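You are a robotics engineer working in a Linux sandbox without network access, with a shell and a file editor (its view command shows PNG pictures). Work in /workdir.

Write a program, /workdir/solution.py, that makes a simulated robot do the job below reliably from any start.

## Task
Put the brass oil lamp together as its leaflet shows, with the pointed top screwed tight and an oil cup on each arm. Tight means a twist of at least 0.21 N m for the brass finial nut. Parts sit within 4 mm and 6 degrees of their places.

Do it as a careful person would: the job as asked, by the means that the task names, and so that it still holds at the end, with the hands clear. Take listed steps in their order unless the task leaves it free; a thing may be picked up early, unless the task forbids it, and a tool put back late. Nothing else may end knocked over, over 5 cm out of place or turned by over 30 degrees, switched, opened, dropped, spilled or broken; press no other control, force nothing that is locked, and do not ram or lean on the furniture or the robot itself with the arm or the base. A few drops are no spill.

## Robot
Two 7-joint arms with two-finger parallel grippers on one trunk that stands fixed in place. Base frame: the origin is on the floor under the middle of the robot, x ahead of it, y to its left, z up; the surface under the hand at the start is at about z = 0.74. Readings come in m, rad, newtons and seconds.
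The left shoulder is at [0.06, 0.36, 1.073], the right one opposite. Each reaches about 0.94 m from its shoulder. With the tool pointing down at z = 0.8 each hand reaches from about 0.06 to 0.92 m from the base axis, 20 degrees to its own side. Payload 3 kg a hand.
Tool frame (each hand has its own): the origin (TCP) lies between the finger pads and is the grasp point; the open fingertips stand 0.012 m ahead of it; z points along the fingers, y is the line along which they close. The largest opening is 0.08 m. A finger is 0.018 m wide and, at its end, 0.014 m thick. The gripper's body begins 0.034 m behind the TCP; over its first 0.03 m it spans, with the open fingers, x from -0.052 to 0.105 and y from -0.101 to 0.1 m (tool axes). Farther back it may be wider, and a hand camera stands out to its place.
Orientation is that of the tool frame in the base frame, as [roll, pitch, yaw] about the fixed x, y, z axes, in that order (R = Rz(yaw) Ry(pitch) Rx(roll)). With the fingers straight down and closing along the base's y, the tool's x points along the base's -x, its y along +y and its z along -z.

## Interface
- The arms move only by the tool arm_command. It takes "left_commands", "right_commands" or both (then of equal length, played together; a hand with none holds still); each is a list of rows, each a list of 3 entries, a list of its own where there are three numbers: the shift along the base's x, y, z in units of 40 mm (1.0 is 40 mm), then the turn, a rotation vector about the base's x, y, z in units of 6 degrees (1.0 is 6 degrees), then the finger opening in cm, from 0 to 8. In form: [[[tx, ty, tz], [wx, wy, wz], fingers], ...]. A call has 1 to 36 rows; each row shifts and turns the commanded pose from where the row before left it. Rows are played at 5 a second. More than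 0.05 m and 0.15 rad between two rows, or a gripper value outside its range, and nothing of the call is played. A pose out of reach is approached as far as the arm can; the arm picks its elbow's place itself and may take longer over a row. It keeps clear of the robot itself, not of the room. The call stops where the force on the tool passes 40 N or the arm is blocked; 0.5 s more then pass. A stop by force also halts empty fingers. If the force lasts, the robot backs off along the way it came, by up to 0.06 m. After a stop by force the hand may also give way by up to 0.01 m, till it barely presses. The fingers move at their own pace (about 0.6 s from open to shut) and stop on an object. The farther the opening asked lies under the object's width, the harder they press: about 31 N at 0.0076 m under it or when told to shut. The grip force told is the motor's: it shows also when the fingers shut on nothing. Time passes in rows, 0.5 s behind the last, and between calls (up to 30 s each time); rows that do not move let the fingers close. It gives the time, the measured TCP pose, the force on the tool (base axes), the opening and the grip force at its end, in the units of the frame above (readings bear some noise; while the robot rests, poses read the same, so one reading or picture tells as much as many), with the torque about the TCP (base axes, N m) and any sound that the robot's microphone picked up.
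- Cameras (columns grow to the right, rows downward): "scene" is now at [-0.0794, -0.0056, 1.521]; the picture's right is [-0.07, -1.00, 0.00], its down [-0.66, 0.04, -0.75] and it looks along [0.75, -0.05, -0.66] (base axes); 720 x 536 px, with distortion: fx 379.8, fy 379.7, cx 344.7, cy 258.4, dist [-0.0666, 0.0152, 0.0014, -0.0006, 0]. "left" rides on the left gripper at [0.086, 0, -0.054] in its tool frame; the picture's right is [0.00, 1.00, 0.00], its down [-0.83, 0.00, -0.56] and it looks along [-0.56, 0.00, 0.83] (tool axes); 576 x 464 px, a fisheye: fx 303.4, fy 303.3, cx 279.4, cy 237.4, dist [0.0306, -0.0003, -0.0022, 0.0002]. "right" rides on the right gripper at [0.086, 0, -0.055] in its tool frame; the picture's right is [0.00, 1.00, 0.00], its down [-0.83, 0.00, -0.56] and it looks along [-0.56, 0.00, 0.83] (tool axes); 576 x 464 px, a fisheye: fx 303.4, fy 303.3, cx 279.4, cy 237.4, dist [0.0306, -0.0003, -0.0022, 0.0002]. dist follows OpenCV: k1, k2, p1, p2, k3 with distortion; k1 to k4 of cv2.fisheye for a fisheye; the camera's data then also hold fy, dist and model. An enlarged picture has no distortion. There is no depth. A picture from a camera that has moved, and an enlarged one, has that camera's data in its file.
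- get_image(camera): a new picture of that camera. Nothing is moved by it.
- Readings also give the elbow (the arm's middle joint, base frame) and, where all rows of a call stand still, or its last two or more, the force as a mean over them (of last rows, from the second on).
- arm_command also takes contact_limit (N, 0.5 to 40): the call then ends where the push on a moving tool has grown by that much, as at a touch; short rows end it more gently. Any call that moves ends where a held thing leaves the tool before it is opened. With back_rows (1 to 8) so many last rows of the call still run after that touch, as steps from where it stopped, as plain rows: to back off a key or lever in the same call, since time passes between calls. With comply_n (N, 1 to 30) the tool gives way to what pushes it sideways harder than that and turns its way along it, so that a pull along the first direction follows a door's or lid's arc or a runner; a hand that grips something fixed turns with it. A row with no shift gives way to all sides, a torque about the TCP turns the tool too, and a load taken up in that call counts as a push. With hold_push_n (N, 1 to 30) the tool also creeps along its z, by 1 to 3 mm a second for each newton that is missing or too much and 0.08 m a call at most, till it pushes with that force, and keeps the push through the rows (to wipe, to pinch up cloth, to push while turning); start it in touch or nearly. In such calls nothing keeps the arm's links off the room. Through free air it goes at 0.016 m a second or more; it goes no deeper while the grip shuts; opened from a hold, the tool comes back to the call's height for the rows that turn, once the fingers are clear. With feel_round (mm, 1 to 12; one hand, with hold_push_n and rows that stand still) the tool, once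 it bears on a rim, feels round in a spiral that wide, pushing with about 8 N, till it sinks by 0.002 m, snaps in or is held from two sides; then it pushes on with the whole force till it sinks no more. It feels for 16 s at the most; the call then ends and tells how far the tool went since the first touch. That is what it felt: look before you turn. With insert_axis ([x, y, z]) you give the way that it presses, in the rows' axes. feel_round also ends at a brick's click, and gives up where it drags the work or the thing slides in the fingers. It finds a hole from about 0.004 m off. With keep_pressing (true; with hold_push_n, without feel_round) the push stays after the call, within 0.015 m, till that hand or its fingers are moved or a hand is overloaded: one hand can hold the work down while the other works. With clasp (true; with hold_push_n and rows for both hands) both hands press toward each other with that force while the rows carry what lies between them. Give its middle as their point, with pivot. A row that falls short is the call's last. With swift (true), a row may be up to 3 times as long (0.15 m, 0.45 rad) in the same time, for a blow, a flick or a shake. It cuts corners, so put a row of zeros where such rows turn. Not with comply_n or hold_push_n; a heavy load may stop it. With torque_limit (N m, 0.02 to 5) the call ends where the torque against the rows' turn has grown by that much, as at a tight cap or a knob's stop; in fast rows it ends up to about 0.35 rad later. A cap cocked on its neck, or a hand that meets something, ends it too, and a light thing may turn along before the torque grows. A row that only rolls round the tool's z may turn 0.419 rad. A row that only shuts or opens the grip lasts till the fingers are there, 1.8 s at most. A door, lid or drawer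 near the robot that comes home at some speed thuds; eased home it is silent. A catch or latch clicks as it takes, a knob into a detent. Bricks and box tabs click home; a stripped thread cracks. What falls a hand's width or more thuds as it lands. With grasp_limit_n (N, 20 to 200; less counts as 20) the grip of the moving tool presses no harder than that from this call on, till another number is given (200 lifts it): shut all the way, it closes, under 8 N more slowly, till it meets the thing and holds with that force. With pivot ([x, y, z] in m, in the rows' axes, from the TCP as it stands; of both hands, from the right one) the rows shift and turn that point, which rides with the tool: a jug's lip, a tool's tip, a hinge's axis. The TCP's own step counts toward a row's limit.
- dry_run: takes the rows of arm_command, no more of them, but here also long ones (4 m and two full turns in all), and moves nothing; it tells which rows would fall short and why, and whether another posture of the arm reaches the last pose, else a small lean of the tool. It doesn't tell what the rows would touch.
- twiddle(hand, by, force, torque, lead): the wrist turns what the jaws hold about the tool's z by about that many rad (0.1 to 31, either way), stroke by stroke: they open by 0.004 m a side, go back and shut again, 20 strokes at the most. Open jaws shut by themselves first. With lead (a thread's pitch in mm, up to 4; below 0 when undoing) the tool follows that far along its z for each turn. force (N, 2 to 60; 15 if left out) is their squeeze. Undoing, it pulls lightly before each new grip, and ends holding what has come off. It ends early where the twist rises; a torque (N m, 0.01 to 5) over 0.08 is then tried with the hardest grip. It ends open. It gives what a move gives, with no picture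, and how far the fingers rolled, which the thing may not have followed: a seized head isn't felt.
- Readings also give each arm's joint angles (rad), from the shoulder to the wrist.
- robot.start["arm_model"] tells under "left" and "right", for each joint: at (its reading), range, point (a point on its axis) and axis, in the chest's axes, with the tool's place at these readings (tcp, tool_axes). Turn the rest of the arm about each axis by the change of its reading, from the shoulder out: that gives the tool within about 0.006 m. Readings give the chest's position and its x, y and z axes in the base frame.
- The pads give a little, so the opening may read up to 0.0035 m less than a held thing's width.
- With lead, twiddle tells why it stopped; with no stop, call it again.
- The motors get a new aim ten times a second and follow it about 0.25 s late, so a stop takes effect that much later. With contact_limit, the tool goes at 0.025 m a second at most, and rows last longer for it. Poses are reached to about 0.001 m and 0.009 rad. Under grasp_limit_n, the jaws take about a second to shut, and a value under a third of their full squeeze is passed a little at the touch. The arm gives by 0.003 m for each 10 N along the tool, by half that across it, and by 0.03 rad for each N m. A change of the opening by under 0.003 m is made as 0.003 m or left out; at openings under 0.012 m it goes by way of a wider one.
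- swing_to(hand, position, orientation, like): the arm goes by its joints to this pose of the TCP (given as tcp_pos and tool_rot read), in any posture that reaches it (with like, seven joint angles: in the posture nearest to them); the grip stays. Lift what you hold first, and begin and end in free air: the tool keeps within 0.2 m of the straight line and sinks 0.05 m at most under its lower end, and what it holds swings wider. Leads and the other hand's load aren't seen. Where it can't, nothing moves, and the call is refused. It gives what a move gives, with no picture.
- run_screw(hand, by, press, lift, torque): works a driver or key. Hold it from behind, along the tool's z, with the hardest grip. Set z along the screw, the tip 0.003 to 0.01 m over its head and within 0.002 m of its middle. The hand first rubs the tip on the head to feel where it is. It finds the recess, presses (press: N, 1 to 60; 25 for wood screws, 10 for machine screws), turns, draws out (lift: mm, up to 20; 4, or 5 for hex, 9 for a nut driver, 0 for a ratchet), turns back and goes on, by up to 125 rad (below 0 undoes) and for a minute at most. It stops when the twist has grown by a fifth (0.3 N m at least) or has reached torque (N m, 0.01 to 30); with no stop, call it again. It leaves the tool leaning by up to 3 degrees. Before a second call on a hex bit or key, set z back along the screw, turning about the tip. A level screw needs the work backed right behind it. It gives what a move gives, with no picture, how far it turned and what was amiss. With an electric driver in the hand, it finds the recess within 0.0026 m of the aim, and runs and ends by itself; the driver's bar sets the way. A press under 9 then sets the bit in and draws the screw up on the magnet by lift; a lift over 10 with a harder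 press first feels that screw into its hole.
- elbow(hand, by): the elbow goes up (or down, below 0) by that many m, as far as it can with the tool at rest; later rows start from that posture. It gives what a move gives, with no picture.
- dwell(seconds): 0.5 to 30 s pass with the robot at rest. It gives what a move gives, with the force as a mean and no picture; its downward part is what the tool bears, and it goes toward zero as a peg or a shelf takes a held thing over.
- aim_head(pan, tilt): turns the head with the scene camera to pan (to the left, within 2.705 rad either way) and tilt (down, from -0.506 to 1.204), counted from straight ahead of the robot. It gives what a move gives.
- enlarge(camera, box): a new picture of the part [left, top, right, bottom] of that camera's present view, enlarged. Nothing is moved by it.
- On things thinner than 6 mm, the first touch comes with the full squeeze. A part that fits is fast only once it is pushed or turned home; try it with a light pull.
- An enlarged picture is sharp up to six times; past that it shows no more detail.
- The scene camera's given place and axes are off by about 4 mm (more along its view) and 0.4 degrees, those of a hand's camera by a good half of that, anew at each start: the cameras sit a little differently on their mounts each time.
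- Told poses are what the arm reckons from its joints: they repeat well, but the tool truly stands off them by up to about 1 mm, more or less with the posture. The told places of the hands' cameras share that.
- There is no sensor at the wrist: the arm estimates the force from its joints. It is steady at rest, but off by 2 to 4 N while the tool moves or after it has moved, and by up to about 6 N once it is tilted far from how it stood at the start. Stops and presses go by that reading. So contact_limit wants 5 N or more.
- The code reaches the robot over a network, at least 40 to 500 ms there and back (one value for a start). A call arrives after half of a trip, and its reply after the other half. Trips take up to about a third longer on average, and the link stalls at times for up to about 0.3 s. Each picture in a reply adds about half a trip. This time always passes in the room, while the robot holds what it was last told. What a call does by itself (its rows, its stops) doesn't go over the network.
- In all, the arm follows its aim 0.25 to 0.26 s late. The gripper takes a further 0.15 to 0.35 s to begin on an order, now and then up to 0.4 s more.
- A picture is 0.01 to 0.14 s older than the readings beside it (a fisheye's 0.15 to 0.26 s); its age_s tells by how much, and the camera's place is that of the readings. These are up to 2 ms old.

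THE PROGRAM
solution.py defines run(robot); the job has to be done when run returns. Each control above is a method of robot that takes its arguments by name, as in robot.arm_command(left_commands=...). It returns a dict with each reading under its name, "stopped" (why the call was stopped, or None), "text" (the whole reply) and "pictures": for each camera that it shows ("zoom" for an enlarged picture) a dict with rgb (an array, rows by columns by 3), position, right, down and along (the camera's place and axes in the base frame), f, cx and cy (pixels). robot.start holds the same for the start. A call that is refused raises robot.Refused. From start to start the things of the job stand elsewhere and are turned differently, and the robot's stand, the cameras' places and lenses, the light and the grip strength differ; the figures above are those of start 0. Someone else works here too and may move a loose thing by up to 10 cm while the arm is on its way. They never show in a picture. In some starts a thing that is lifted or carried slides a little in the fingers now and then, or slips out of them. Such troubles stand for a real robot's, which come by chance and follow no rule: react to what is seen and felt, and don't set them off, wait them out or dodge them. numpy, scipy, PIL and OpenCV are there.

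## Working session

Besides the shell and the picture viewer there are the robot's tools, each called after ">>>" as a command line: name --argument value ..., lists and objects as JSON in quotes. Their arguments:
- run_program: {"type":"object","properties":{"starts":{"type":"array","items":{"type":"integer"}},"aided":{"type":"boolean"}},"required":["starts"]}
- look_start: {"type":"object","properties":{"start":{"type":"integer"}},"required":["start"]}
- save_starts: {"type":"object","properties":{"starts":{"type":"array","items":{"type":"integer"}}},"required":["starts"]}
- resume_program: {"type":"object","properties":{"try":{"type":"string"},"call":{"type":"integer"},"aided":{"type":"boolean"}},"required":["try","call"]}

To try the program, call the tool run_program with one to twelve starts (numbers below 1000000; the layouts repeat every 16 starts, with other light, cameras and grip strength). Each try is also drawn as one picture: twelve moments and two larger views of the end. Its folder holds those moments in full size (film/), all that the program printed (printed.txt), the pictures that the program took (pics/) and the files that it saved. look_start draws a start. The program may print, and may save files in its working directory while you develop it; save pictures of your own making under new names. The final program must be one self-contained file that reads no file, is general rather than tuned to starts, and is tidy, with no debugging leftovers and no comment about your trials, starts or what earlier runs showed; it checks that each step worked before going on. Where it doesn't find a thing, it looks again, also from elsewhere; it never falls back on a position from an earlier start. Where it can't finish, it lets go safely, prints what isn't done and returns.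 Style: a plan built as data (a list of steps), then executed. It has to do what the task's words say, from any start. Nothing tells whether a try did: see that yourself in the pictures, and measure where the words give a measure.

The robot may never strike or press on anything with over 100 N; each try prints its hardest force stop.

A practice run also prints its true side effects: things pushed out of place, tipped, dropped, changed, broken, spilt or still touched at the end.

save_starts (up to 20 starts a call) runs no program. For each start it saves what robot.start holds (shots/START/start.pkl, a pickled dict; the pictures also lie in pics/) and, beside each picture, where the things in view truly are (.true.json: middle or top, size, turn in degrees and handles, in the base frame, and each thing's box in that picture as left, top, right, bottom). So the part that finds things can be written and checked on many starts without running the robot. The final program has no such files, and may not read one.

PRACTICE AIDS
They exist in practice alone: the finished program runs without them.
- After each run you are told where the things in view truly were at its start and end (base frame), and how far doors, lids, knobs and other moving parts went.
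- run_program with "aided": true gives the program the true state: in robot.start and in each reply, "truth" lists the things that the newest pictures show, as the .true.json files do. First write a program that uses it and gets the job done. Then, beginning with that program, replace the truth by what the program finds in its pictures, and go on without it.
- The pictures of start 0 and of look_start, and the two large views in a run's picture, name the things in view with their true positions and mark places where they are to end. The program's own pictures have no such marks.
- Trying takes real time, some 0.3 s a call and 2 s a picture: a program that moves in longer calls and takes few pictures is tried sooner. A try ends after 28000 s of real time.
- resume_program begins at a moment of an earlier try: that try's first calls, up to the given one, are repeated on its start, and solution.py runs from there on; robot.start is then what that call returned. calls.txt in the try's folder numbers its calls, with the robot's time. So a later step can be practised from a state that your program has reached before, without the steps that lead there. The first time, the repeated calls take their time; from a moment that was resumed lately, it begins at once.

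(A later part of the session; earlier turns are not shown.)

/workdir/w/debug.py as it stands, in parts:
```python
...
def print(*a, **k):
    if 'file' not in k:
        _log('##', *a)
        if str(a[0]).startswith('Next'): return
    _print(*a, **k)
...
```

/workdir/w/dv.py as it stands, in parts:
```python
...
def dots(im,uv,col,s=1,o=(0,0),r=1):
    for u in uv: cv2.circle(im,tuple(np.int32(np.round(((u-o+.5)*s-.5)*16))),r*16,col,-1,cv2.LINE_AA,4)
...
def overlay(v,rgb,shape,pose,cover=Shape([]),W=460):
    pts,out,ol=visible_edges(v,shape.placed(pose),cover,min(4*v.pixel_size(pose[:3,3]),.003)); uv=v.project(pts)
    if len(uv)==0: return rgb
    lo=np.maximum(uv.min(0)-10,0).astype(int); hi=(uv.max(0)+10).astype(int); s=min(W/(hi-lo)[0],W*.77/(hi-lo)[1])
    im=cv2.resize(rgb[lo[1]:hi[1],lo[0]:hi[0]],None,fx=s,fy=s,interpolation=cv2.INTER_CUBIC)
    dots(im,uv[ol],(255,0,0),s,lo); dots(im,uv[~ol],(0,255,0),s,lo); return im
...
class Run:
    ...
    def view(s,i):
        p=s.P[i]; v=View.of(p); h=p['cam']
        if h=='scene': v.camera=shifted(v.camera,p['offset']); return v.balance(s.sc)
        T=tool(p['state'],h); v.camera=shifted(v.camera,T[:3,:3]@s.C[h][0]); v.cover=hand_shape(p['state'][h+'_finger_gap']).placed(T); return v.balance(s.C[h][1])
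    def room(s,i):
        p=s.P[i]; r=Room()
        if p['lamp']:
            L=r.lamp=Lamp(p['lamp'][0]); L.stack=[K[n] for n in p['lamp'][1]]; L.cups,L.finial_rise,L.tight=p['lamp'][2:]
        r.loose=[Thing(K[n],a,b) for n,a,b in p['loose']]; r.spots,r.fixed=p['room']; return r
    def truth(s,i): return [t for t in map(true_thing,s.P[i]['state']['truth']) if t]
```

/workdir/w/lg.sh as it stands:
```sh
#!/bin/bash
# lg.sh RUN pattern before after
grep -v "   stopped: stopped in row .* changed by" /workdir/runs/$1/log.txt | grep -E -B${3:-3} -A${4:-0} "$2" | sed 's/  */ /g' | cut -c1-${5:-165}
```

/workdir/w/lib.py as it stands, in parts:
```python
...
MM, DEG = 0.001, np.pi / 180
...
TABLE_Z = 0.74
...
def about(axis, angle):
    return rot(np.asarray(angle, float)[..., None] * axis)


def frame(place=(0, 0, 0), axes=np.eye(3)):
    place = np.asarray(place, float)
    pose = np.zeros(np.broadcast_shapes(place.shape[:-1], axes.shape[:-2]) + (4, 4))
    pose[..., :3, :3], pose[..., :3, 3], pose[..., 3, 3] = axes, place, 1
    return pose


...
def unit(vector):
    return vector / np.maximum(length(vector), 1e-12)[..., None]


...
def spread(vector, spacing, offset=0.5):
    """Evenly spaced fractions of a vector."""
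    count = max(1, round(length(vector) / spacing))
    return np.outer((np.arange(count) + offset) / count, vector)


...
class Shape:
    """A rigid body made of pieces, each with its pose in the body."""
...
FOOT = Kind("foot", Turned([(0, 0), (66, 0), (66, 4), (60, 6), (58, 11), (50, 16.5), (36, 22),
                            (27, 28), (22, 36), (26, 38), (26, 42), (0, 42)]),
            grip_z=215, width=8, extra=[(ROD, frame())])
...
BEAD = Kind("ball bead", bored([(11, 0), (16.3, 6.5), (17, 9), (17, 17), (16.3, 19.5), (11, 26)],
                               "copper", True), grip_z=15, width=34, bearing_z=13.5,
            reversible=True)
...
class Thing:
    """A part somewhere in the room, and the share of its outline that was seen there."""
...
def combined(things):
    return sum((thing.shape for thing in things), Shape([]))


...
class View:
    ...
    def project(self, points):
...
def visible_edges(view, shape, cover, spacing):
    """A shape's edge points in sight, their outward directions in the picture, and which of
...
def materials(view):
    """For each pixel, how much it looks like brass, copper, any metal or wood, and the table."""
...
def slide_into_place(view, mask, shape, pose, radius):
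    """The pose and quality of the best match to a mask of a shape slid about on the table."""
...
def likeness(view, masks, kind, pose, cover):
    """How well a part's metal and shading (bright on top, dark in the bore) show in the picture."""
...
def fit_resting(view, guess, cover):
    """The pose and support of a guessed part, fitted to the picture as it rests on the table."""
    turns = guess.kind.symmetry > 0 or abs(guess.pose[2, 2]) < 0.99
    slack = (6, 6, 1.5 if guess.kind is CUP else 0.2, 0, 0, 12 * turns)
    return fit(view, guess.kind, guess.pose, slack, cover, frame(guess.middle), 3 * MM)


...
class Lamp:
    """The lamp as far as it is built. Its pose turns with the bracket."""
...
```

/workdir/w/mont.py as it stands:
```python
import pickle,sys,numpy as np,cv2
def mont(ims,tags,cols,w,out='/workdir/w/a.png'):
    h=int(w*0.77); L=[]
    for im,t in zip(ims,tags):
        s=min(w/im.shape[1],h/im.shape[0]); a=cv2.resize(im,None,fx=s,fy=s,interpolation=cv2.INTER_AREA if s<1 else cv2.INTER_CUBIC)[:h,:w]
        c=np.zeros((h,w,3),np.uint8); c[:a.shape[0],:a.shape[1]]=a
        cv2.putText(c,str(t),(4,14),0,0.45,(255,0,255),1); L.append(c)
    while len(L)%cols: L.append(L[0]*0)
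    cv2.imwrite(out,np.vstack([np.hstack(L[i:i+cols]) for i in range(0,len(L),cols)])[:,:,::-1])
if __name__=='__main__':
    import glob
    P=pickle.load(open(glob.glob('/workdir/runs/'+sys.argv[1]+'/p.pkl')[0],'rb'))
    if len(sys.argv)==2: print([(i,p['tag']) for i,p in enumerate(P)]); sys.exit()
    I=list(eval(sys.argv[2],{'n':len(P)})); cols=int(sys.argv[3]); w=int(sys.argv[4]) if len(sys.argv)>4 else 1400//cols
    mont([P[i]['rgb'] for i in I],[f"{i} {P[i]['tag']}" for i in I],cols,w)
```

```bash
cd /workdir; cat > w/t1.py <<'E'
from dv import *
R=Run('024_start10')
print([np.degrees(np.arccos(r[2,2])).round() for r in BEAD.rests])
ims=[]
for i in (46,91,92,44):
    v=R.view(i); m=materials(v)
    t=[t for t in R.P[i]['state']['truth'] if 'bead' in t['name']][0]; print(i,t['centre'],t['tilt'],t['yaw'])
    spot=[*t['centre'][:2],TABLE_Z]
    res=[]
    for rest in BEAD.rests:
        for yaw in range(0,360,12) if rest[2,2]<.99 else [0]:
            pose=frame(spot,about(Z,yaw*DEG))@rest
            p,q=slide_into_place(v,m['copper'],BEAD,pose,.02)
            p2,s=fit_resting(v,Thing(BEAD,p),Shape([]))
            l=likeness(v,m,BEAD,p2,Shape([]))
            res.append((s*l,round(np.degrees(np.arccos(rest[2,2]))),yaw,round(float(q),2),round(s,2),round(l,2),p2))
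    res.sort(key=lambda r:-r[0])
    for r in res[:6]: print('  ',round(r[0],2),r[1:6],np.degrees(np.arctan2(r[6][1,2],r[6][0,2])).round())
    ims.append(overlay(v,R.P[i]['rgb'].copy(),BEAD,res[0][6]))
cv2.imwrite('/workdir/w/a.png',np.hstack([cv2.resize(x,(400,400)) for x in ims])[...,::-1])
E
cd w; python3 t1.py
```

```text
[np.float64(0.0), np.float64(90.0), np.float64(51.0)]
46 [0.922, 0.241, 0.755] 59 0.0
   0.44 (90, 60, 0.87, np.float64(0.54), np.float64(0.82)) 59.0
   0.43 (51, 300, 0.89, np.float64(0.46), np.float64(0.93)) -62.0
   0.43 (51, 276, 0.86, np.float64(0.45), np.float64(0.94)) -84.0
   0.42 (90, 240, 0.81, np.float64(0.51), np.float64(0.82)) -121.0
   0.41 (90, 72, 0.83, np.float64(0.48), np.float64(0.86)) 66.0
   0.41 (51, 348, 0.74, np.float64(0.46), np.float64(0.89)) -16.0
91 [0.922, 0.241, 0.755] 59 0.0
   0.46 (51, 288, 0.92, np.float64(0.49), np.float64(0.94)) -78.0
   0.44 (90, 60, 0.88, np.float64(0.53), np.float64(0.83)) 60.0
   0.44 (90, 240, 0.83, np.float64(0.53), np.float64(0.83)) -121.0
   0.43 (51, 276, 0.9, np.float64(0.46), np.float64(0.94)) -86.0
   0.43 (51, 264, 0.89, np.float64(0.46), np.float64(0.93)) -91.0
   0.43 (51, 300, 0.89, np.float64(0.46), np.float64(0.93)) -64.0
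92 [0.835, 0.253, 0.755] 59 1.0
   0.45 (51, 300, 0.88, np.float64(0.49), np.float64(0.93)) -61.0
   0.44 (90, 60, 0.84, np.float64(0.53), np.float64(0.83)) 60.0
   0.43 (51, 276, 0.86, np.float64(0.45), np.float64(0.94)) -84.0
   0.42 (90, 48, 0.83, np.float64(0.53), np.float64(0.8)) 52.0
   0.41 (51, 288, 0.87, np.float64(0.44), np.float64(0.94)) -79.0
   0.41 (90, 252, 0.8, np.float64(0.48), np.float64(0.85)) -115.0
44 [0.922, 0.241, 0.755] 59 0.0
   0.7 (51, 252, 0.86, np.float64(0.77), np.float64(0.91)) -103.0
   0.68 (51, 288, 0.89, np.float64(0.77), np.float64(0.89)) -72.0
   0.68 (51, 264, 0.86, np.float64(0.75), np.float64(0.9)) -94.0
   0.68 (90, 120, 0.92, np.float64(0.78), np.float64(0.87)) 123.0
   0.68 (90, 300, 0.92, np.float64(0.78), np.float64(0.87)) -57.0
   0.68 (51, 300, 0.92, np.float64(0.76), np.float64(0.89)) -65.0
```

View /workdir/w/a.png

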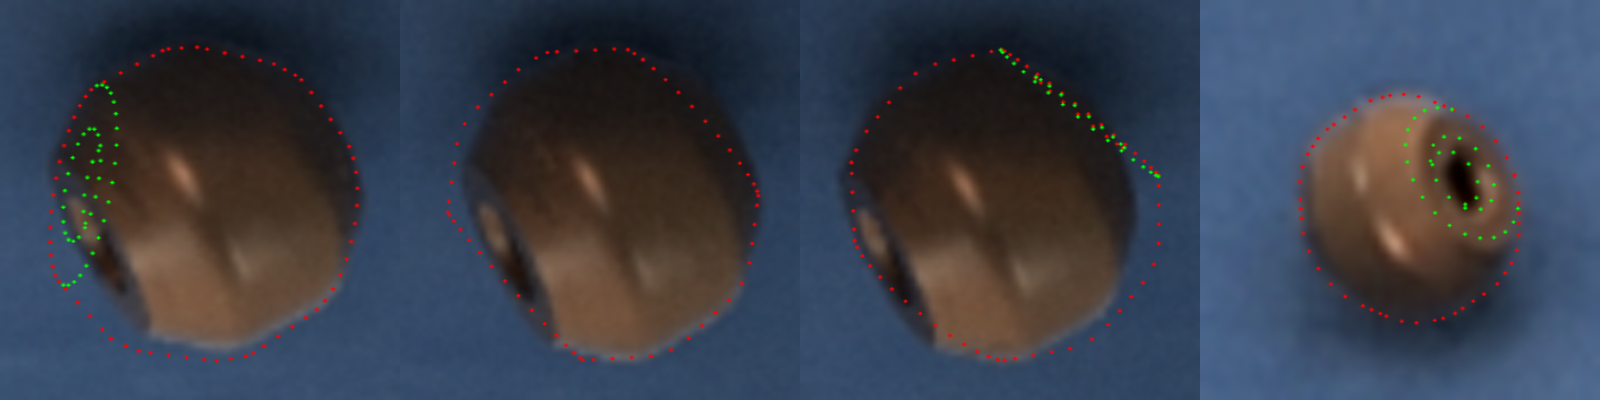

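```bash
cd /workdir; w/lg.sh 024_start105 'Next: put the bracket' 6 52 170 | head -62
```

```text
 303.4 c124 p27 move l (0.7016 0.1367 0.9531 y-105 t54.0) off [ 0.3 1. -0. ] F [ 2.4 -0.9 -2.9] gap 0.0313
 306.7 c125 p27 move l (0.7014 0.1366 0.9000 y-105 t54.0) off [-0.2 -0.1 0.2] F [ 1.8 -1.2 -3. ] gap 0.0313
 310.5 c127 p27 move l (0.7153 0.1870 0.9387 y-105 t53.9) off [-0.2 -0.3 0.5] F [ 2.1 -2.6 -2.3] gap 0.0543
 310.5 c128 p28 evidence ball bead 0.56 ERR [-0.2 1.2 0. ] tt 0
 310.5 c128 p28 ## Next: draw the lamp within easy reach.
 310.5 c128 p28 better_stands []
 310.5 c128 p28 ## Next: put the bracket on the rod.
 310.5 c128 p28 PICK bracket right (0.7463 -0.2443 0.7620 y379 t16.0) cost 0.1
 312.3 c129 p28 ELBOW left 0.022560525605712638 [-0.2 0.7 0.4 1.5 0.7 1.3 -2.1]
 318.6 c130 p28 move l (0.3593 0.5603 1.0795 y30 t0.0) off [-0.7 0.3 -0.5] F [ 1.7 0.4 -0.7] gap 0.0543 q [-1. -0.6 0.4 2.6 0.2 1.2 -0.3]
 319.6 c131 p28 ELBOW left 0.017142135989037792 [-0.9 -0.6 0.3 2.6 0.2 1.1 -0.2]
 321.1 c132 p28 SWING_TO left [-0.5 -0.6 -0.1 2.6 -0. 1.1 -0. ]
 326.7 c133 p28 move r (0.7298 -0.2502 0.8251 y19 t16.2) off [ 0.5 -0.3 0.6] F [-2. 0.8 1.3] gap 0.0453 q [-0. 0.7 0.2 1.9 -0.2 0.3 -0.1]
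 326.7 c134 p29 found oil cup [ 0.697 -0.118] 0.69; bracket [ 0.747 -0.244] 0.66; oil cup [ 0.776 -0.116] 0.68
 330.9 c135 p29 move r (0.7337 -0.2485 0.8100 y19 t16.0) off [-0.1 -0.5 -0.1] F [-1.5 0.7 1.4] gap 0.0453
 334.1 c136 p29 move r (0.7471 -0.2434 0.7627 y19 t16.0) off [0.2 0.1 0.7] F [-0.3 0.3 3.7] gap 0.0453
 335.9 c137 p29 shut 0.0235 21.9 [-0.5 0.2 4.1]
 338.4 c138 p29 move r (0.7471 -0.2678 0.8104 y19 t15.8) off [-0.1 0.7 -0.5] F [ 0.1 -0.4 -1.1] gap 0.023
 338.4 c139 p30 load bracket sup 0.63 padin [ 0.3 -0.3 22.1] uptilt 16.5 ERR [-0.4 6. 0.4] tt 0
 343.3 c140 p30 move r (0.6202 0.1356 1.0251 y60 t16.5) off [-0. 0.1 0.1] F [ 0.2 0.2 -0.7] gap 0.023 q [ 0.3 0.6 0.5 1.5 -0.2 0.8 -0.2]
 344.4 c141 p30 ELBOW right 0.018838894474902494 [ 0.4 0.5 0.4 1.5 -0.1 0.8 -0.3]
 345.2 c143 p31 sight True [0.704 0.134 0.74 ] yaw 0.0 sup 0.66 ERR [2.5 0.1 0. ] tt 0
 345.2 c143 p31 load bracket sup 0.60 padin [ 0.6 -0.3 21.8] uptilt 16.5 ERR [-4.8 4.5 0.3] tt 1
 345.2 c143 p31 bearing 0.8
 348.8 c144 p31 move r (0.7037 0.1349 1.0132 y60 t16.6) off [0.1 0.1 0.4] F [-2.5 0.2 0.6] gap 0.023
 349.6 c146 p32 load bracket sup 0.58 padin [ 0.6 -0.5 21.9] uptilt 16.3 ERR [-4.7 4.3 0.3] tt 1
 349.6 c146 p32 bearing None
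 349.6 c146 p32 sight True [0.703 0.134 0.74 ] yaw 0.0 sup 0.57 ERR [ 1.7 -0.2 0. ] tt 0
 351.4 c147 p32 move r (0.7037 0.1357 1.0134 y60 t16.4) off [0.2 0.3 0.5] F [-1.7 0.2 -0.3] gap 0.023
 351.4 c147 p32 lined up True [0.703 0.135 0.74 ] ERR [2.2 0.8 0. ] tt 0
 353.7 c148 p32 TOUCH r (0.7031 0.1355 0.9993 y60 t16.3) off [-0.6 -0.2 53.3] F [-1. 1.3 -0.5] gap 0.023
 355.3 c149 p32 move r (0.7039 0.1356 1.0129 y60 t16.6) off [ 0.2 -0.1 -0.5] F [-0.7 0.3 0.5] gap 0.023
 357.3 c150 p32 move r (0.6224 0.1356 1.0257 y60 t16.1) off [-0.2 0.5 0.7] F [-0.7 -0.5 -1.1] gap 0.023 q [ 0.4 0.6 0.4 1.5 -0.1 0.8 -0.3]
 358.1 c152 p33 sight True [0.703 0.134 0.74 ] yaw 0.0 sup 0.63 ERR [2.4 0.3 0. ] tt 0
 358.1 c152 p33 load bracket sup 0.59 padin [ 0.8 -0.4 22.1] uptilt 16.3 ERR [-4.8 3.8 0.5] tt 0
 358.1 c152 p33 bearing 0.9
 361.5 c153 p33 move r (0.7038 0.1344 1.0122 y60 t16.4) off [ 0.1 -0.7 -0.9] F [-1.4 0.1 -2. ] gap 0.023
 362.3 c155 p34 load bracket sup 0.57 padin [ 0.5 -0.3 21.5] uptilt 16.2 ERR [-4.5 3.9 0.8] tt 0
 362.3 c155 p34 bearing None
 362.3 c155 p34 sight True [0.703 0.134 0.74 ] yaw 0.0 sup 0.56 ERR [2.1 0.3 0. ] tt 0
 364.1 c156 p34 move r (0.7040 0.1361 1.0128 y60 t15.9) off [0.3 0.1 0.3] F [-0.3 0.7 -2.4] gap 0.023
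 364.1 c156 p34 lined up True [0.704 0.135 0.74 ] ERR [2.6 1.4 0. ] tt 0
 366.4 c157 p34 TOUCH r (0.7041 0.1368 1.0003 y60 t15.9) off [ 0.1 0.7 54.3] F [-0.8 0. -1. ] gap 0.023
 368.0 c158 p34 move r (0.7041 0.1361 1.0131 y60 t15.9) off [0.1 0. 0.3] F [-0.2 0.7 -2. ] gap 0.023
 370.0 c159 p34 move r (0.6232 0.1353 1.0242 y60 t16.2) off [ 0.3 -0.4 -0.8] F [-0.5 0.3 -0.3] gap 0.023 q [ 0.4 0.6 0.4 1.5 -0.1 0.8 -0.3]
 370.8 c161 p35 sight True [0.703 0.134 0.74 ] yaw 0.0 sup 0.62 ERR [2.4 0.4 0. ] tt 0
 370.8 c161 p35 load bracket sup 0.57 padin [ 0.6 -0.3 22.1] uptilt 16.3 ERR [-3.9 4.6 0.3] tt 0
 370.8 c161 p35 bearing 0.9
 374.2 c162 p35 move r (0.7032 0.1355 1.0130 y60 t16.4) off [-0.4 0.4 -0.1] F [-1.1 -0.9 -0.2] gap 0.023
 375.0 c164 p36 load bracket sup 0.57 padin [ 0.6 -0.2 21.7] uptilt 16.2 ERR [-4. 3.9 0.4] tt 0
 375.0 c164 p36 bearing None
 375.0 c164 p36 sight True [0.703 0.134 0.74 ] yaw 0.0 sup 0.58 ERR [ 1.8 -0. 0. ] tt 0
 376.8 c165 p36 move r (0.7042 0.1372 1.0137 y60 t16.4) off [-0.4 -0.6 1. ] F [-0.7 -0.2 -1.2] gap 0.023
 376.8 c165 p36 lined up True [0.704 0.135 0.74 ] ERR [2.6 1.4 0. ] tt 0
 379.2 c166 p36 TOUCH r (0.7050 0.1379 1.0004 y60 t16.1) off [ 0.8 0.7 54.4] F [-2. 1.8 -0.7] gap 0.023
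 380.9 c167 p36 move r (0.7038 0.1371 1.0137 y60 t16.6) off [-0.4 -0.1 0. ] F [-1.5 -0.2 -2.1] gap 0.023
 382.8 c168 p36 move r (0.6227 0.1356 1.0246 y60 t16.4) off [-0.2 -0.1 -0.4] F [-1.3 -0.3 -0.2] gap 0.023 q [ 0.4 0.6 0.4 1.5 -0.1 0.8 -0.3]
 383.8 c170 p37 sight True [0.703 0.134 0.74 ] yaw 0.0 sup 0.66 ERR [2.4 0.4 0. ] tt 0
 383.8 c170 p37 load bracket sup 0.59 padin [ 0.5 -0.2 21.8] uptilt 16.3 ERR [-4.2 4.2 0.8] tt 0
--
 441.5 c201 p43 move r (0.3594 -0.5595 1.0806 y-30 t-0.0) off [-0.6 0.5 0.6] F [-1.4 -0.1 1.7] gap 0.063 q [-0.3 -0.6 -0.2 2.6 -0.1 1.1 0.1]
 441.5 c201 p43 SURVEY 
```

```bash
cd /workdir; w/lg.sh 024_start107 'Setback' 9 12 220 | head -40; w/lg.sh 024_start4 'Setback' 7 9 220 | head -20;  w/lg.sh 024_start15 'Setback' 7 2 220 | head -20
```

```text
 134.3 c44 p10 sight True [0.726 0.036 0.74 ] yaw 0.0 sup 0.52 ERR [-0.7 -0.9 -0. ] tt 0
 134.3 c44 p10 better_stands []
 134.3 c44 p10 PICK drip dish left (0.9193 0.1585 0.7590 y-13 t34.0) cost 10.8
 141.1 c45 p10 move r (0.3601 -0.5607 1.0802 y-30 t-0.1) off [ 0.1 -0.7 0.2] F [-0.3 1.7 1.2] gap 0.0653 q [-0.5 -0.6 -0.1 2.6 -0. 1.1 -0. ]
 147.1 c46 p10 move l (0.8837 0.1668 0.8131 y-13 t33.9) off [-0.2 0.1 0.2] F [-0.8 0.8 1.5] gap 0.0749 q [ 0.1 1.1 0.2 1.2 -0.4 0.2 0.2]
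 147.1 c47 p11 found drip dish [0.932 0.155] 0.65
 151.1 c48 p11 move l (0.8918 0.1650 0.7999 y-13 t34.0) off [ 0.5 0. -0.5] F [-1.3 0.3 2.4] gap 0.0749
 154.2 c49 p11 move l (0.9185 0.1581 0.7634 y-14 t34.1) off [-0.1 -0.5 4.4] F [-2.7 1.7 5.2] gap 0.0749
 156.3 c50 p11 shut 0.0 27.2 [-2.3 -0.3 1.4]
 156.3 c50 p11 ## Setback: the fingers did not get hold of the drip dish.
 156.3 c50 p11 STAND_BACK 
 160.1 c52 p11 move l (0.8908 0.1652 0.8012 y-13 t34.3) off [-0.5 0. -3. ] F [-0.8 0.8 -0.2] gap 0.0502
 165.4 c53 p11 move l (0.3593 0.5597 1.0804 y30 t-0.3) off [-0.7 -0.3 0.4] F [-0.4 -0.9 0.1] gap 0.0502 q [-0.5 -0.6 -0.1 2.6 -0.1 1.1 -0. ]
 165.4 c53 p11 SURVEY 
 166.8 c56 p13 sight True [0.727 0.037 0.74 ] yaw 0.0 sup 0.56 ERR [ 0.4 -0.1 -0. ] tt 0
 166.8 c56 p13 evidence drip dish 0.05 ERR [-222.6 -114.1 68. ] tt 0
 166.8 c57 p14 found drip dish [0.948 0.151] 0.73; oil cup [0.551 0.004] 0.69; oil cup [0.638 0.095] 0.71; vase stem [0.652 0.179] 0.74; ball bead [0.726 0.217] 0.76; finial(z-0.3 az-89) [0.739 0.427] 0.73; reel stem [0.
 166.8 c58 p15 found oil cup [0.625 0.022] 0.52; oil cup [ 0.545 -0.282] 0.70; oil cup [0.551 0.004] 0.70; oil cup [ 0.754 -0.307] 0.72; bracket [ 0.74 -0.118] 0.83; drip dish [0.948 0.151] 0.88; oil cup [0.638 0.095] 0.
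 166.8 c58 p15 ## Next: put the drip dish on the rod.
 166.8 c58 p15 better_stands []
 166.8 c58 p15 ## Setback: the drip dish is out of reach.
 166.8 c58 p15 STAND_BACK 
 166.8 c58 p15 SURVEY 
 183.0 c61 p17 sight True [0.727 0.037 0.74 ] yaw 0.0 sup 0.58 ERR [ 0.3 -0. -0. ] tt 0
 183.0 c61 p17 evidence drip dish 0.04 ERR [-222.7 -114. 68. ] tt 0
 183.0 c62 p18 found drip dish [0.948 0.151] 0.73; oil cup [0.626 0.022] 0.60; oil cup [0.551 0.004] 0.68; oil cup [0.638 0.095] 0.71; vase stem [0.652 0.179] 0.74; ball bead [0.726 0.217] 0.76; reel stem [0.664 0.296] 0
 183.0 c63 p19 found oil cup [0.625 0.022] 0.54; oil cup [ 0.545 -0.282] 0.70; oil cup [0.551 0.004] 0.68; oil cup [ 0.755 -0.307] 0.70; bracket [ 0.74 -0.118] 0.83; drip dish [0.948 0.151] 0.86; oil cup [0.638 0.097] 0.
 183.0 c63 p19 ## Next: put the drip dish on the rod.
 183.0 c63 p19 better_stands []
 183.0 c63 p19 ## Setback: the drip dish is out of reach.
 183.0 c63 p19 STAND_BACK 
 183.0 c63 p19 ## Not done: put the drip dish on the rod; put the vase stem on the rod; put the ball bead on the rod; draw the lamp within easy reach; put the bracket on the rod; put the reel stem on the rod; put the fin
 183.0 c63 p19 real 279.40921235084534 cpu 66.383596388
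 11.8 c9 p2 PICK bell collar left (0.7277 0.0512 0.7670 y315 t36.0) cost 0.0
 34.0 c10 p2 move l (0.7000 0.0783 0.8187 y-45 t36.0) off [-0.7 0. -0.9] F [-0.8 0.7 0.5] gap 0.0471 q [-0.1 0.8 0.5 2. -0. -0.1 -0.6]
 34.0 c11 p3 found bell collar [0.732 0.054] 0.79
 39.6 c12 p3 move l (0.7127 0.0737 0.8079 y-45 t36.0) off [0.3 0. 0.4] F [-1.1 0.9 0.6] gap 0.0471
 42.8 c13 p3 move l (0.7329 0.0532 0.7672 y-45 t36.1) off [-0.4 0.3 0.2] F [-0.1 1.2 0.3] gap 0.0471
 44.3 c14 p3 stopped: stopped in row 3 (left hand): the held thing left the tool; the commanded pose is now the measured one
 44.3 c14 p3 shut 0.0 19.6 [0.3 0.4 1.3]
 44.3 c14 p3 ## Setback: the fingers did not get hold of the bell collar.
 44.3 c14 p3 STAND_BACK 
 48.0 c16 p3 move l (0.7123 0.0736 0.8083 y-45 t35.9) off [-0.1 -0.4 -0.2] F [-0.3 1. 1. ] gap 0.0497
 53.1 c17 p3 move l (0.3605 0.5602 1.0795 y30 t-0.0) off [ 0.5 0.2 -0.5] F [-0.2 2.2 -0.3] gap 0.0497 q [-0.4 -0.6 -0.2 2.6 -0.1 1.1 0. ]
 53.1 c17 p3 SURVEY 
 54.3 c20 p5 sight True [ 0.796 -0.071 0.74 ] yaw 0.0 sup 0.66 ERR [-4. -2.6 -0. ] tt 0
 54.3 c20 p5 evidence bell collar 0.21 ERR [ 79. -140.6 42. ] tt 0
 54.3 c21 p6 found drip dish [0.864 0.104] 0.73; oil cup [ 0.609 -0.171] 0.66; oil cup [0.584 0.09 ] 0.68; vase stem [0.776 0.263] 0.69; bell collar [0.713 0.066] 0.72; finial(z-0.3 az174) [0.708 0.231] 0.76; reel stem [
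 54.3 c22 p7 found oil cup [ 0.555 -0.451] 0.70; oil cup [ 0.708 -0.459] 0.72; oil cup [ 0.538 -0.193] 0.71; oil cup [ 0.609 -0.171] 0.65; bracket [ 0.754 -0.31 ] 0.83; bell collar [0.713 0.067] 0.73; ball bead [ 0.568 -
 54.3 c22 p7 ## Next: put the bell collar on the rod.
 751.2 c225 p46 move r (0.8337 -0.2268 0.8213 y180 t-24.1) off [-0.2 0.4 -0.9] F [-0.6 1.1 0.9] gap 0.0623 q [-0. 0.9 0.2 1.5 -0.6 0.4 -2.6]
 751.2 c226 p47 found oil cup [ 0.862 -0.228] 0.85; oil cup [ 0.724 -0.195] 0.57
 756.0 c227 p47 move r (0.8406 -0.2273 0.8092 y180 t-24.1) off [-0.7 0.6 0.4] F [-1. 0.5 1.2] gap 0.0623
 759.4 c228 p47 move r (0.8630 -0.2280 0.7635 y180 t-24.0) off [ 1.3 -0.2 0.3] F [-1.1 1.3 0.4] gap 0.0623
 761.8 c229 p47 shut 0.041 38.7 [-1.7 0.9 0.3]
 764.5 c230 p47 move r (0.8416 -0.2400 0.8109 y180 t-24.0) off [ 0.3 0.6 -0.7] F [ 0.1 0.8 -0.9] gap 0.041
 764.5 c231 p48 load oil cup sup 0.69 padin [ 2.2 -0.1 24.7] uptilt -23.0 ERR [ 0.5 -0.9 -0.8] tt 1
 764.5 c231 p48 ## Setback: the right hand has no free way.
 764.5 c231 p48 STAND_BACK 
 764.5 c231 p48 SET_DOWN 
```

```bash
cd /workdir; grep -E 'TOUCH|lined up|Setback|PICK' runs/024_start105/log.txt | sed -n '/PICK bracket/,$p' | cut -c1-150 | head -50; cat > w/t1.py <<'E'
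from dv import *
R=Run('024_start105')
print({h:(R.C[h][0]*1000).round(1) for h in R.C})
ims=[]
for i in (31,32):
    v=R.view(i); p=R.P[i]; room=R.room(i)
    tr=[t for t in R.truth(i) if t.kind is FOOT][0]
    im=cv2.resize(p['rgb'],None,fx=2,fy=2,interpolation=cv2.INTER_CUBIC)
    L=Lamp(tr.pose); L.stack=room.lamp.stack
    pts,out,ol=visible_edges(v,combined(L.things),Shape([]),.003)
    dots(im,v.project(pts[ol]),(255,0,0),2)
    ac=unit(np.cross(Z,L.tip-v.eye))
    for s in (-1,1): dots(im,v.project(L.tip-spread(Z*.07,.004)+s*.004*ac),(0,255,0),2)
    ims.append(im[100:800,200:950])
cv2.imwrite('/workdir/w/a.png',np.hstack(ims)[...,::-1])
E
cd w; python3 t1.py
```

```text
 310.5 c128 p28 PICK bracket right (0.7463 -0.2443 0.7620 y379 t16.0) cost 0.1
 351.4 c147 p32   lined up True [0.703 0.135 0.74 ] ERR [2.2 0.8 0. ] tt 0
 353.7 c148 p32   TOUCH r (0.7031 0.1355 0.9993 y60 t16.3) off [-0.6 -0.2 53.3] F [-1.   1.3 -0.5] gap 0.023
 364.1 c156 p34   lined up True [0.704 0.135 0.74 ] ERR [2.6 1.4 0. ] tt 0
 366.4 c157 p34   TOUCH r (0.7041 0.1368 1.0003 y60 t15.9) off [ 0.1  0.7 54.3] F [-0.8  0.  -1. ] gap 0.023
 376.8 c165 p36   lined up True [0.704 0.135 0.74 ] ERR [2.6 1.4 0. ] tt 0
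 379.2 c166 p36   TOUCH r (0.7050 0.1379 1.0004 y60 t16.1) off [ 0.8  0.7 54.4] F [-2.   1.8 -0.7] gap 0.023
 389.6 c174 p38   lined up True [0.704 0.136 0.74 ] ERR [2.6 1.5 0. ] tt 0
 392.1 c175 p38   TOUCH r (0.7022 0.1344 0.9978 y60 t15.9) off [-0.6  0.1 51.8] F [-2.1 -0.2 -2.4] gap 0.023
 402.4 c183 p40   lined up True [0.704 0.136 0.74 ] ERR [2.8 1.7 0. ] tt 0
 404.7 c184 p40   TOUCH r (0.7020 0.1377 1.0002 y60 t16.6) off [-0.6  0.7 54.2] F [-1.2  0.1  0.6] gap 0.023
 415.0 c192 p42   lined up True [0.704 0.136 0.74 ] ERR [2.7 1.5 0. ] tt 0
 417.3 c193 p42   TOUCH r (0.7059 0.1351 1.0002 y60 t16.1) off [-0.1 -0.2 54.2] F [-2.   1.   0.7] gap 0.023
 419.0 c194 p42 ## Setback: the bracket does not go onto the rod.
 442.7 c206 p47 PICK bracket right (0.7332 -0.4379 0.7620 y356 t16.0) cost 0.0
 483.6 c220 p51   lined up True [0.704 0.135 0.74 ] ERR [2.5 1.3 0. ] tt 0
 486.0 c221 p51   TOUCH r (0.7041 0.1350 0.9999 y60 t15.8) off [ 0.8  0.  53.9] F [-1.6  1.4 -1.6] gap 0.023
 496.5 c229 p53   lined up True [0.703 0.135 0.74 ] ERR [2.4 1.3 0. ] tt 0
 498.8 c230 p53   TOUCH r (0.7037 0.1355 0.9998 y60 t15.9) off [ 0.2 -0.3 53.8] F [-1.9  1.9 -1.7] gap 0.023
 509.2 c238 p55   lined up True [0.704 0.136 0.74 ] ERR [2.6 1.6 0. ] tt 0
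 511.6 c239 p55   TOUCH r (0.7042 0.1376 0.9999 y60 t15.5) off [-0.   0.5 53.9] F [-1.  -0.2 -1.9] gap 0.023
 522.0 c247 p57   lined up True [0.704 0.135 0.74 ] ERR [2.5 1.2 0. ] tt 0
 524.6 c248 p57   TOUCH r (0.7016 0.1338 0.9976 y60 t15.7) off [-0.7  0.1 51.6] F [-1.  -0.7  0.4] gap 0.023
 535.1 c256 p59   lined up True [0.703 0.135 0.74 ] ERR [2.3 1.3 0. ] tt 0
 537.1 c257 p59   TOUCH r (0.7016 0.1363 0.9995 y60 t15.7) off [-0.1  0.1 53.5] F [0.2 0.1 0.3] gap 0.023
 547.7 c265 p61   lined up True [0.704 0.135 0.74 ] ERR [2.5 1.4 0. ] tt 0
 549.9 c266 p61   TOUCH r (0.7052 0.1344 0.9997 y60 t15.6) off [-0.1  0.5 53.7] F [ 0.6  0.  -0.6] gap 0.023
 551.5 c267 p61 ## Setback: the bracket does not go onto the rod.
 575.1 c279 p66 PICK bracket right (0.7109 -0.4405 0.7620 y355 t16.0) cost 0.0
 616.1 c293 p70   lined up True [0.703 0.135 0.74 ] ERR [2.2 1.1 0. ] tt 0
 618.5 c294 p70   TOUCH r (0.7022 0.1350 0.9983 y60 t15.8) off [-0.6 -0.1 52.3] F [ 0.6  0.6 -0.4] gap 0.023
 629.3 c302 p72   lined up True [0.704 0.136 0.74 ] ERR [3.  1.9 0. ] tt 0
 631.6 c303 p72   TOUCH r (0.7036 0.1358 0.9999 y60 t16.4) off [ 0.5  0.1 53.9] F [-0.1 -0.2  0.3] gap 0.023
 641.9 c311 p74   lined up True [0.704 0.135 0.74 ] ERR [2.5 1.4 0. ] tt 0
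 644.3 c312 p74   TOUCH r (0.7048 0.1375 1.0000 y60 t16.1) off [ 0.4  0.7 54. ] F [-0.1  1.8 -1.8] gap 0.023
 654.7 c320 p76   lined up True [0.704 0.135 0.74 ] ERR [2.6 1.4 0. ] tt 0
 657.1 c321 p76   TOUCH r (0.7017 0.1339 0.9973 y60 t16.0) off [-0.4 -0.4 51.3] F [-3.1 -0.7  0.9] gap 0.023
 667.4 c329 p78   lined up True [0.704 0.136 0.74 ] ERR [2.8 1.9 0. ] tt 0
 669.7 c330 p78   TOUCH r (0.7022 0.1369 0.9998 y60 t16.1) off [ 0.1  0.1 53.8] F [-0.2  1.3 -0.1] gap 0.023
 680.0 c338 p80   lined up True [0.704 0.135 0.74 ] ERR [2.6 1.4 0. ] tt 0
 682.5 c339 p80   TOUCH r (0.7055 0.1350 0.9999 y60 t16.2) off [ 0.1  0.1 53.9] F [1.  1.9 0.2] gap 0.023
 684.1 c340 p80 ## Setback: the bracket does not go onto the rod.
{'left': array([-0.7, -3. , -1.3]), 'right': array([-0.5, -0.5,  0.7])}
```

View /workdir/w/a.png

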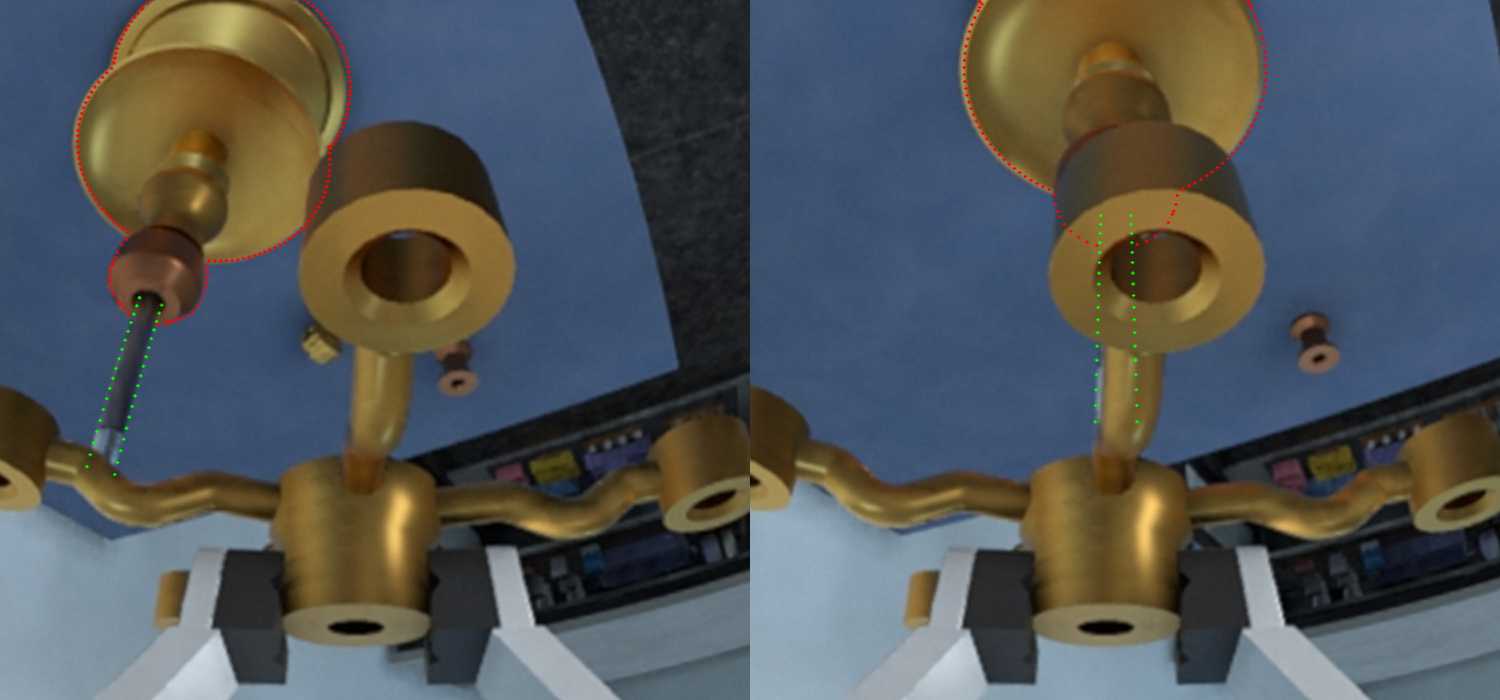

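```bash
cd /workdir; cat w/st.py; cd w; python3 st.py 024 | head -40; cd ..; for r in runs/024_*; do echo $r $(grep -B1 'bearing None' $r/log.txt | grep -o 'load [a-z]* ' | sort | uniq -c | tr '\n' ' '); done
```

```text
import re,sys,glob,numpy as np,collections
np.set_printoptions(precision=1,suppress=True,linewidth=200)
D=collections.defaultdict(list)
def err(l):
    m=re.search(r'ERR \[([^]]*)\]',l); return np.array(list(map(float,m.group(1).split())))[:2] if m else np.full(2,np.nan)
for f in sorted(sum([glob.glob(f'/workdir/runs/{a}_*/log.txt') for a in sys.argv[1:]],[])):
    b=[];s=None
    for l in open(f):
        if ' sight ' in l and not b: s=err(l)
        if ' load ' in l: k=l.split('load')[1].split('sup')[0].strip(); le=err(l)
        if ' bearing ' in l: b.append(l.split()[-1])
        if 'lined up True' in l: D[k].append((f.split('/')[3][4:].replace('start',''),s,err(l),le,b)); 
        if 'lined up' in l: b=[]
for k,v in D.items():
    print(k)
    print('   '+' | '.join('%s s%.1f l%.1f rel%.1f %s'%(n,np.linalg.norm(s),np.linalg.norm(e),np.linalg.norm(e-le),'/'.join(b)) for n,s,e,le,b in v))
bell collar
   10 s0.7 l0.6 rel1.3 0.1/0.2 | 104 s2.2 l1.8 rel1.6 -0.2/-0.4 | 105 s2.6 l2.6 rel2.5 0.3/0.3 | 107 s1.4 l2.1 rel3.0 -0.4/0.0 | 110 s1.6 l1.5 rel0.9 0.4/-0.3 | 13 s1.7 l0.2 rel0.7 -0.8/0.4 | 15 s0.8 l0.5 rel0.1 -0.6/-0.3 | 3 s1.5 l1.4 rel0.7 -0.6/-0.9 | 4 s1.9 l1.7 rel1.9 -1.3/-1.8 | 5 s1.6 l1.0 rel1.6 -0.5/-0.2
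drip dish
   10 s0.3 l0.2 rel0.0 0.0/-0.1 | 104 s1.6 l0.9 rel0.9 -0.1/-0.5 | 105 s1.4 l1.0 rel0.5 0.1/0.3 | 110 s1.6 l1.7 rel0.9 0.4/-0.3 | 13 s0.5 l0.6 rel0.8 -0.1/0.5 | 15 s1.3 l0.8 rel0.8 -0.6/-0.5 | 3 s1.9 l1.4 rel1.6 -0.9/-0.3 | 4 s2.1 l1.5 rel1.9 -1.4/-1.5 | 5 s1.8 l1.6 rel1.2 -0.6/-0.6
vase stem
   10 s0.7 l0.6 rel0.8 -0.1/0.0 | 104 s1.5 l1.4 rel0.4 -0.5/-0.7 | 105 s2.5 l0.9 rel1.0 1.2/1.7 | 110 s1.7 l1.8 rel1.1 0.0/-0.1 | 13 s1.5 l0.2 rel0.5 -0.1/0.7 | 15 s3.3 l1.6 rel1.2 1.1/0.1 | 3 s0.4 l1.0 rel1.3 0.5/0.8 | 4 s2.1 l1.6 rel1.6 -1.2/-1.3 | 5 s2.1 l1.9 rel1.3 -0.5/-0.4
ball bead
   104 s0.7 l0.9 rel1.2 0.5/0.3 | 105 s2.0 l1.2 rel2.0 0.6/0.1 | 110 s2.0 l2.3 rel2.0 0.1/-0.2 | 13 s0.3 l0.2 rel0.8 0.0/0.3 | 15 s1.3 l1.0 rel1.9 -0.5/-0.5 | 3 s2.1 l1.9 rel2.0 -0.5/-0.8 | 4 s1.7 l2.0 rel2.9 -1.3/-1.5 | 5 s3.2 l2.5 rel3.0 -0.7/-0.4 | 5 s3.2 l2.5 rel2.9 -0.7/-0.4
bracket
   104 s1.1 l0.7 rel5.9 -0.4/None | 105 s2.5 l2.3 rel7.7 0.8/None | 105 s2.4 l3.0 rel7.5 0.9/None | 105 s2.4 l3.0 rel7.1 0.9/None | 105 s2.4 l3.0 rel7.7 0.9/None | 105 s2.0 l3.3 rel7.6 0.9/None | 105 s2.1 l3.1 rel7.9 0.8/None | 105 s2.2 l2.8 rel7.7 0.9/None | 105 s2.5 l2.7 rel7.7 0.9/None | 105 s2.3 l3.1 rel7.0 0.9/None | 105 s2.3 l2.8 rel7.5 0.9/None | 105 s2.3 l2.6 rel7.3 0.9/None | 105 s2.3 l2.9 rel7.8 0.9/None | 105 s2.4 l2.5 rel7.3 0.9/None | 105 s2.2 l3.6 rel7.8 1.1/None | 105 s2.3 l2.9 rel7.3 0.9/None | 105 s2.3 l3.0 rel7.9 0.9/None | 105 s2.3 l3.4 rel7.7 0.9/None | 105 s2.6 l3.0 rel7.7 0.8/None | 110 s0.8 l2.4 rel8.9 0.1/1.7 | 110 s0.7 l2.7 rel6.5 0.1/None | 13 s1.9 l0.5 rel7.5 0.2/None | 15 s2.8 l1.5 rel4.8 -1.0/None | 3 s1.3 l0.8 rel5.7 0.7/None | 4 s3.3 l3.8 rel6.6 -0.1/None | 5 s0.7 l0.4 rel6.0 -0.2/-0.7
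reel stem
   104 s0.8 l0.6 rel0.5 -0.3/-0.3 | 110 s2.5 l1.7 rel0.1 0.6/0.1 | 13 s1.0 l1.4 rel1.8 0.0/0.3 | 15 s1.4 l1.4 rel0.7 -0.3/-0.3 | 3 s0.7 l0.8 rel0.3 0.5/1.0 | 4 s4.0 l3.7 rel2.7 0.5/0.4 | 5 s1.5 l1.4 rel0.7 -0.2/-0.2
finial
   104 s0.7 l0.4 rel0.4 None/None | 110 s2.1 l2.2 rel1.4 None/None | 13 s1.0 l1.1 rel0.4 None/None | 15 s1.6 l1.3 rel1.2 None/None | 3 s0.5 l0.6 rel1.0 None/None | 4 s0.5 l1.0 rel0.9 None/None | 5 s1.7 l1.6 rel1.1 None/None
runs/024_start10
runs/024_start104 1 load bracket 2 load finial
runs/024_start105 18 load bracket
runs/024_start107
runs/024_start110 1 load bracket 2 load finial
runs/024_start13 1 load bracket 2 load finial
runs/024_start15 1 load bracket 2 load finial
runs/024_start3 1 load bracket 2 load finial
runs/024_start4 1 load bracket 2 load finial
runs/024_start5 2 load finial
```

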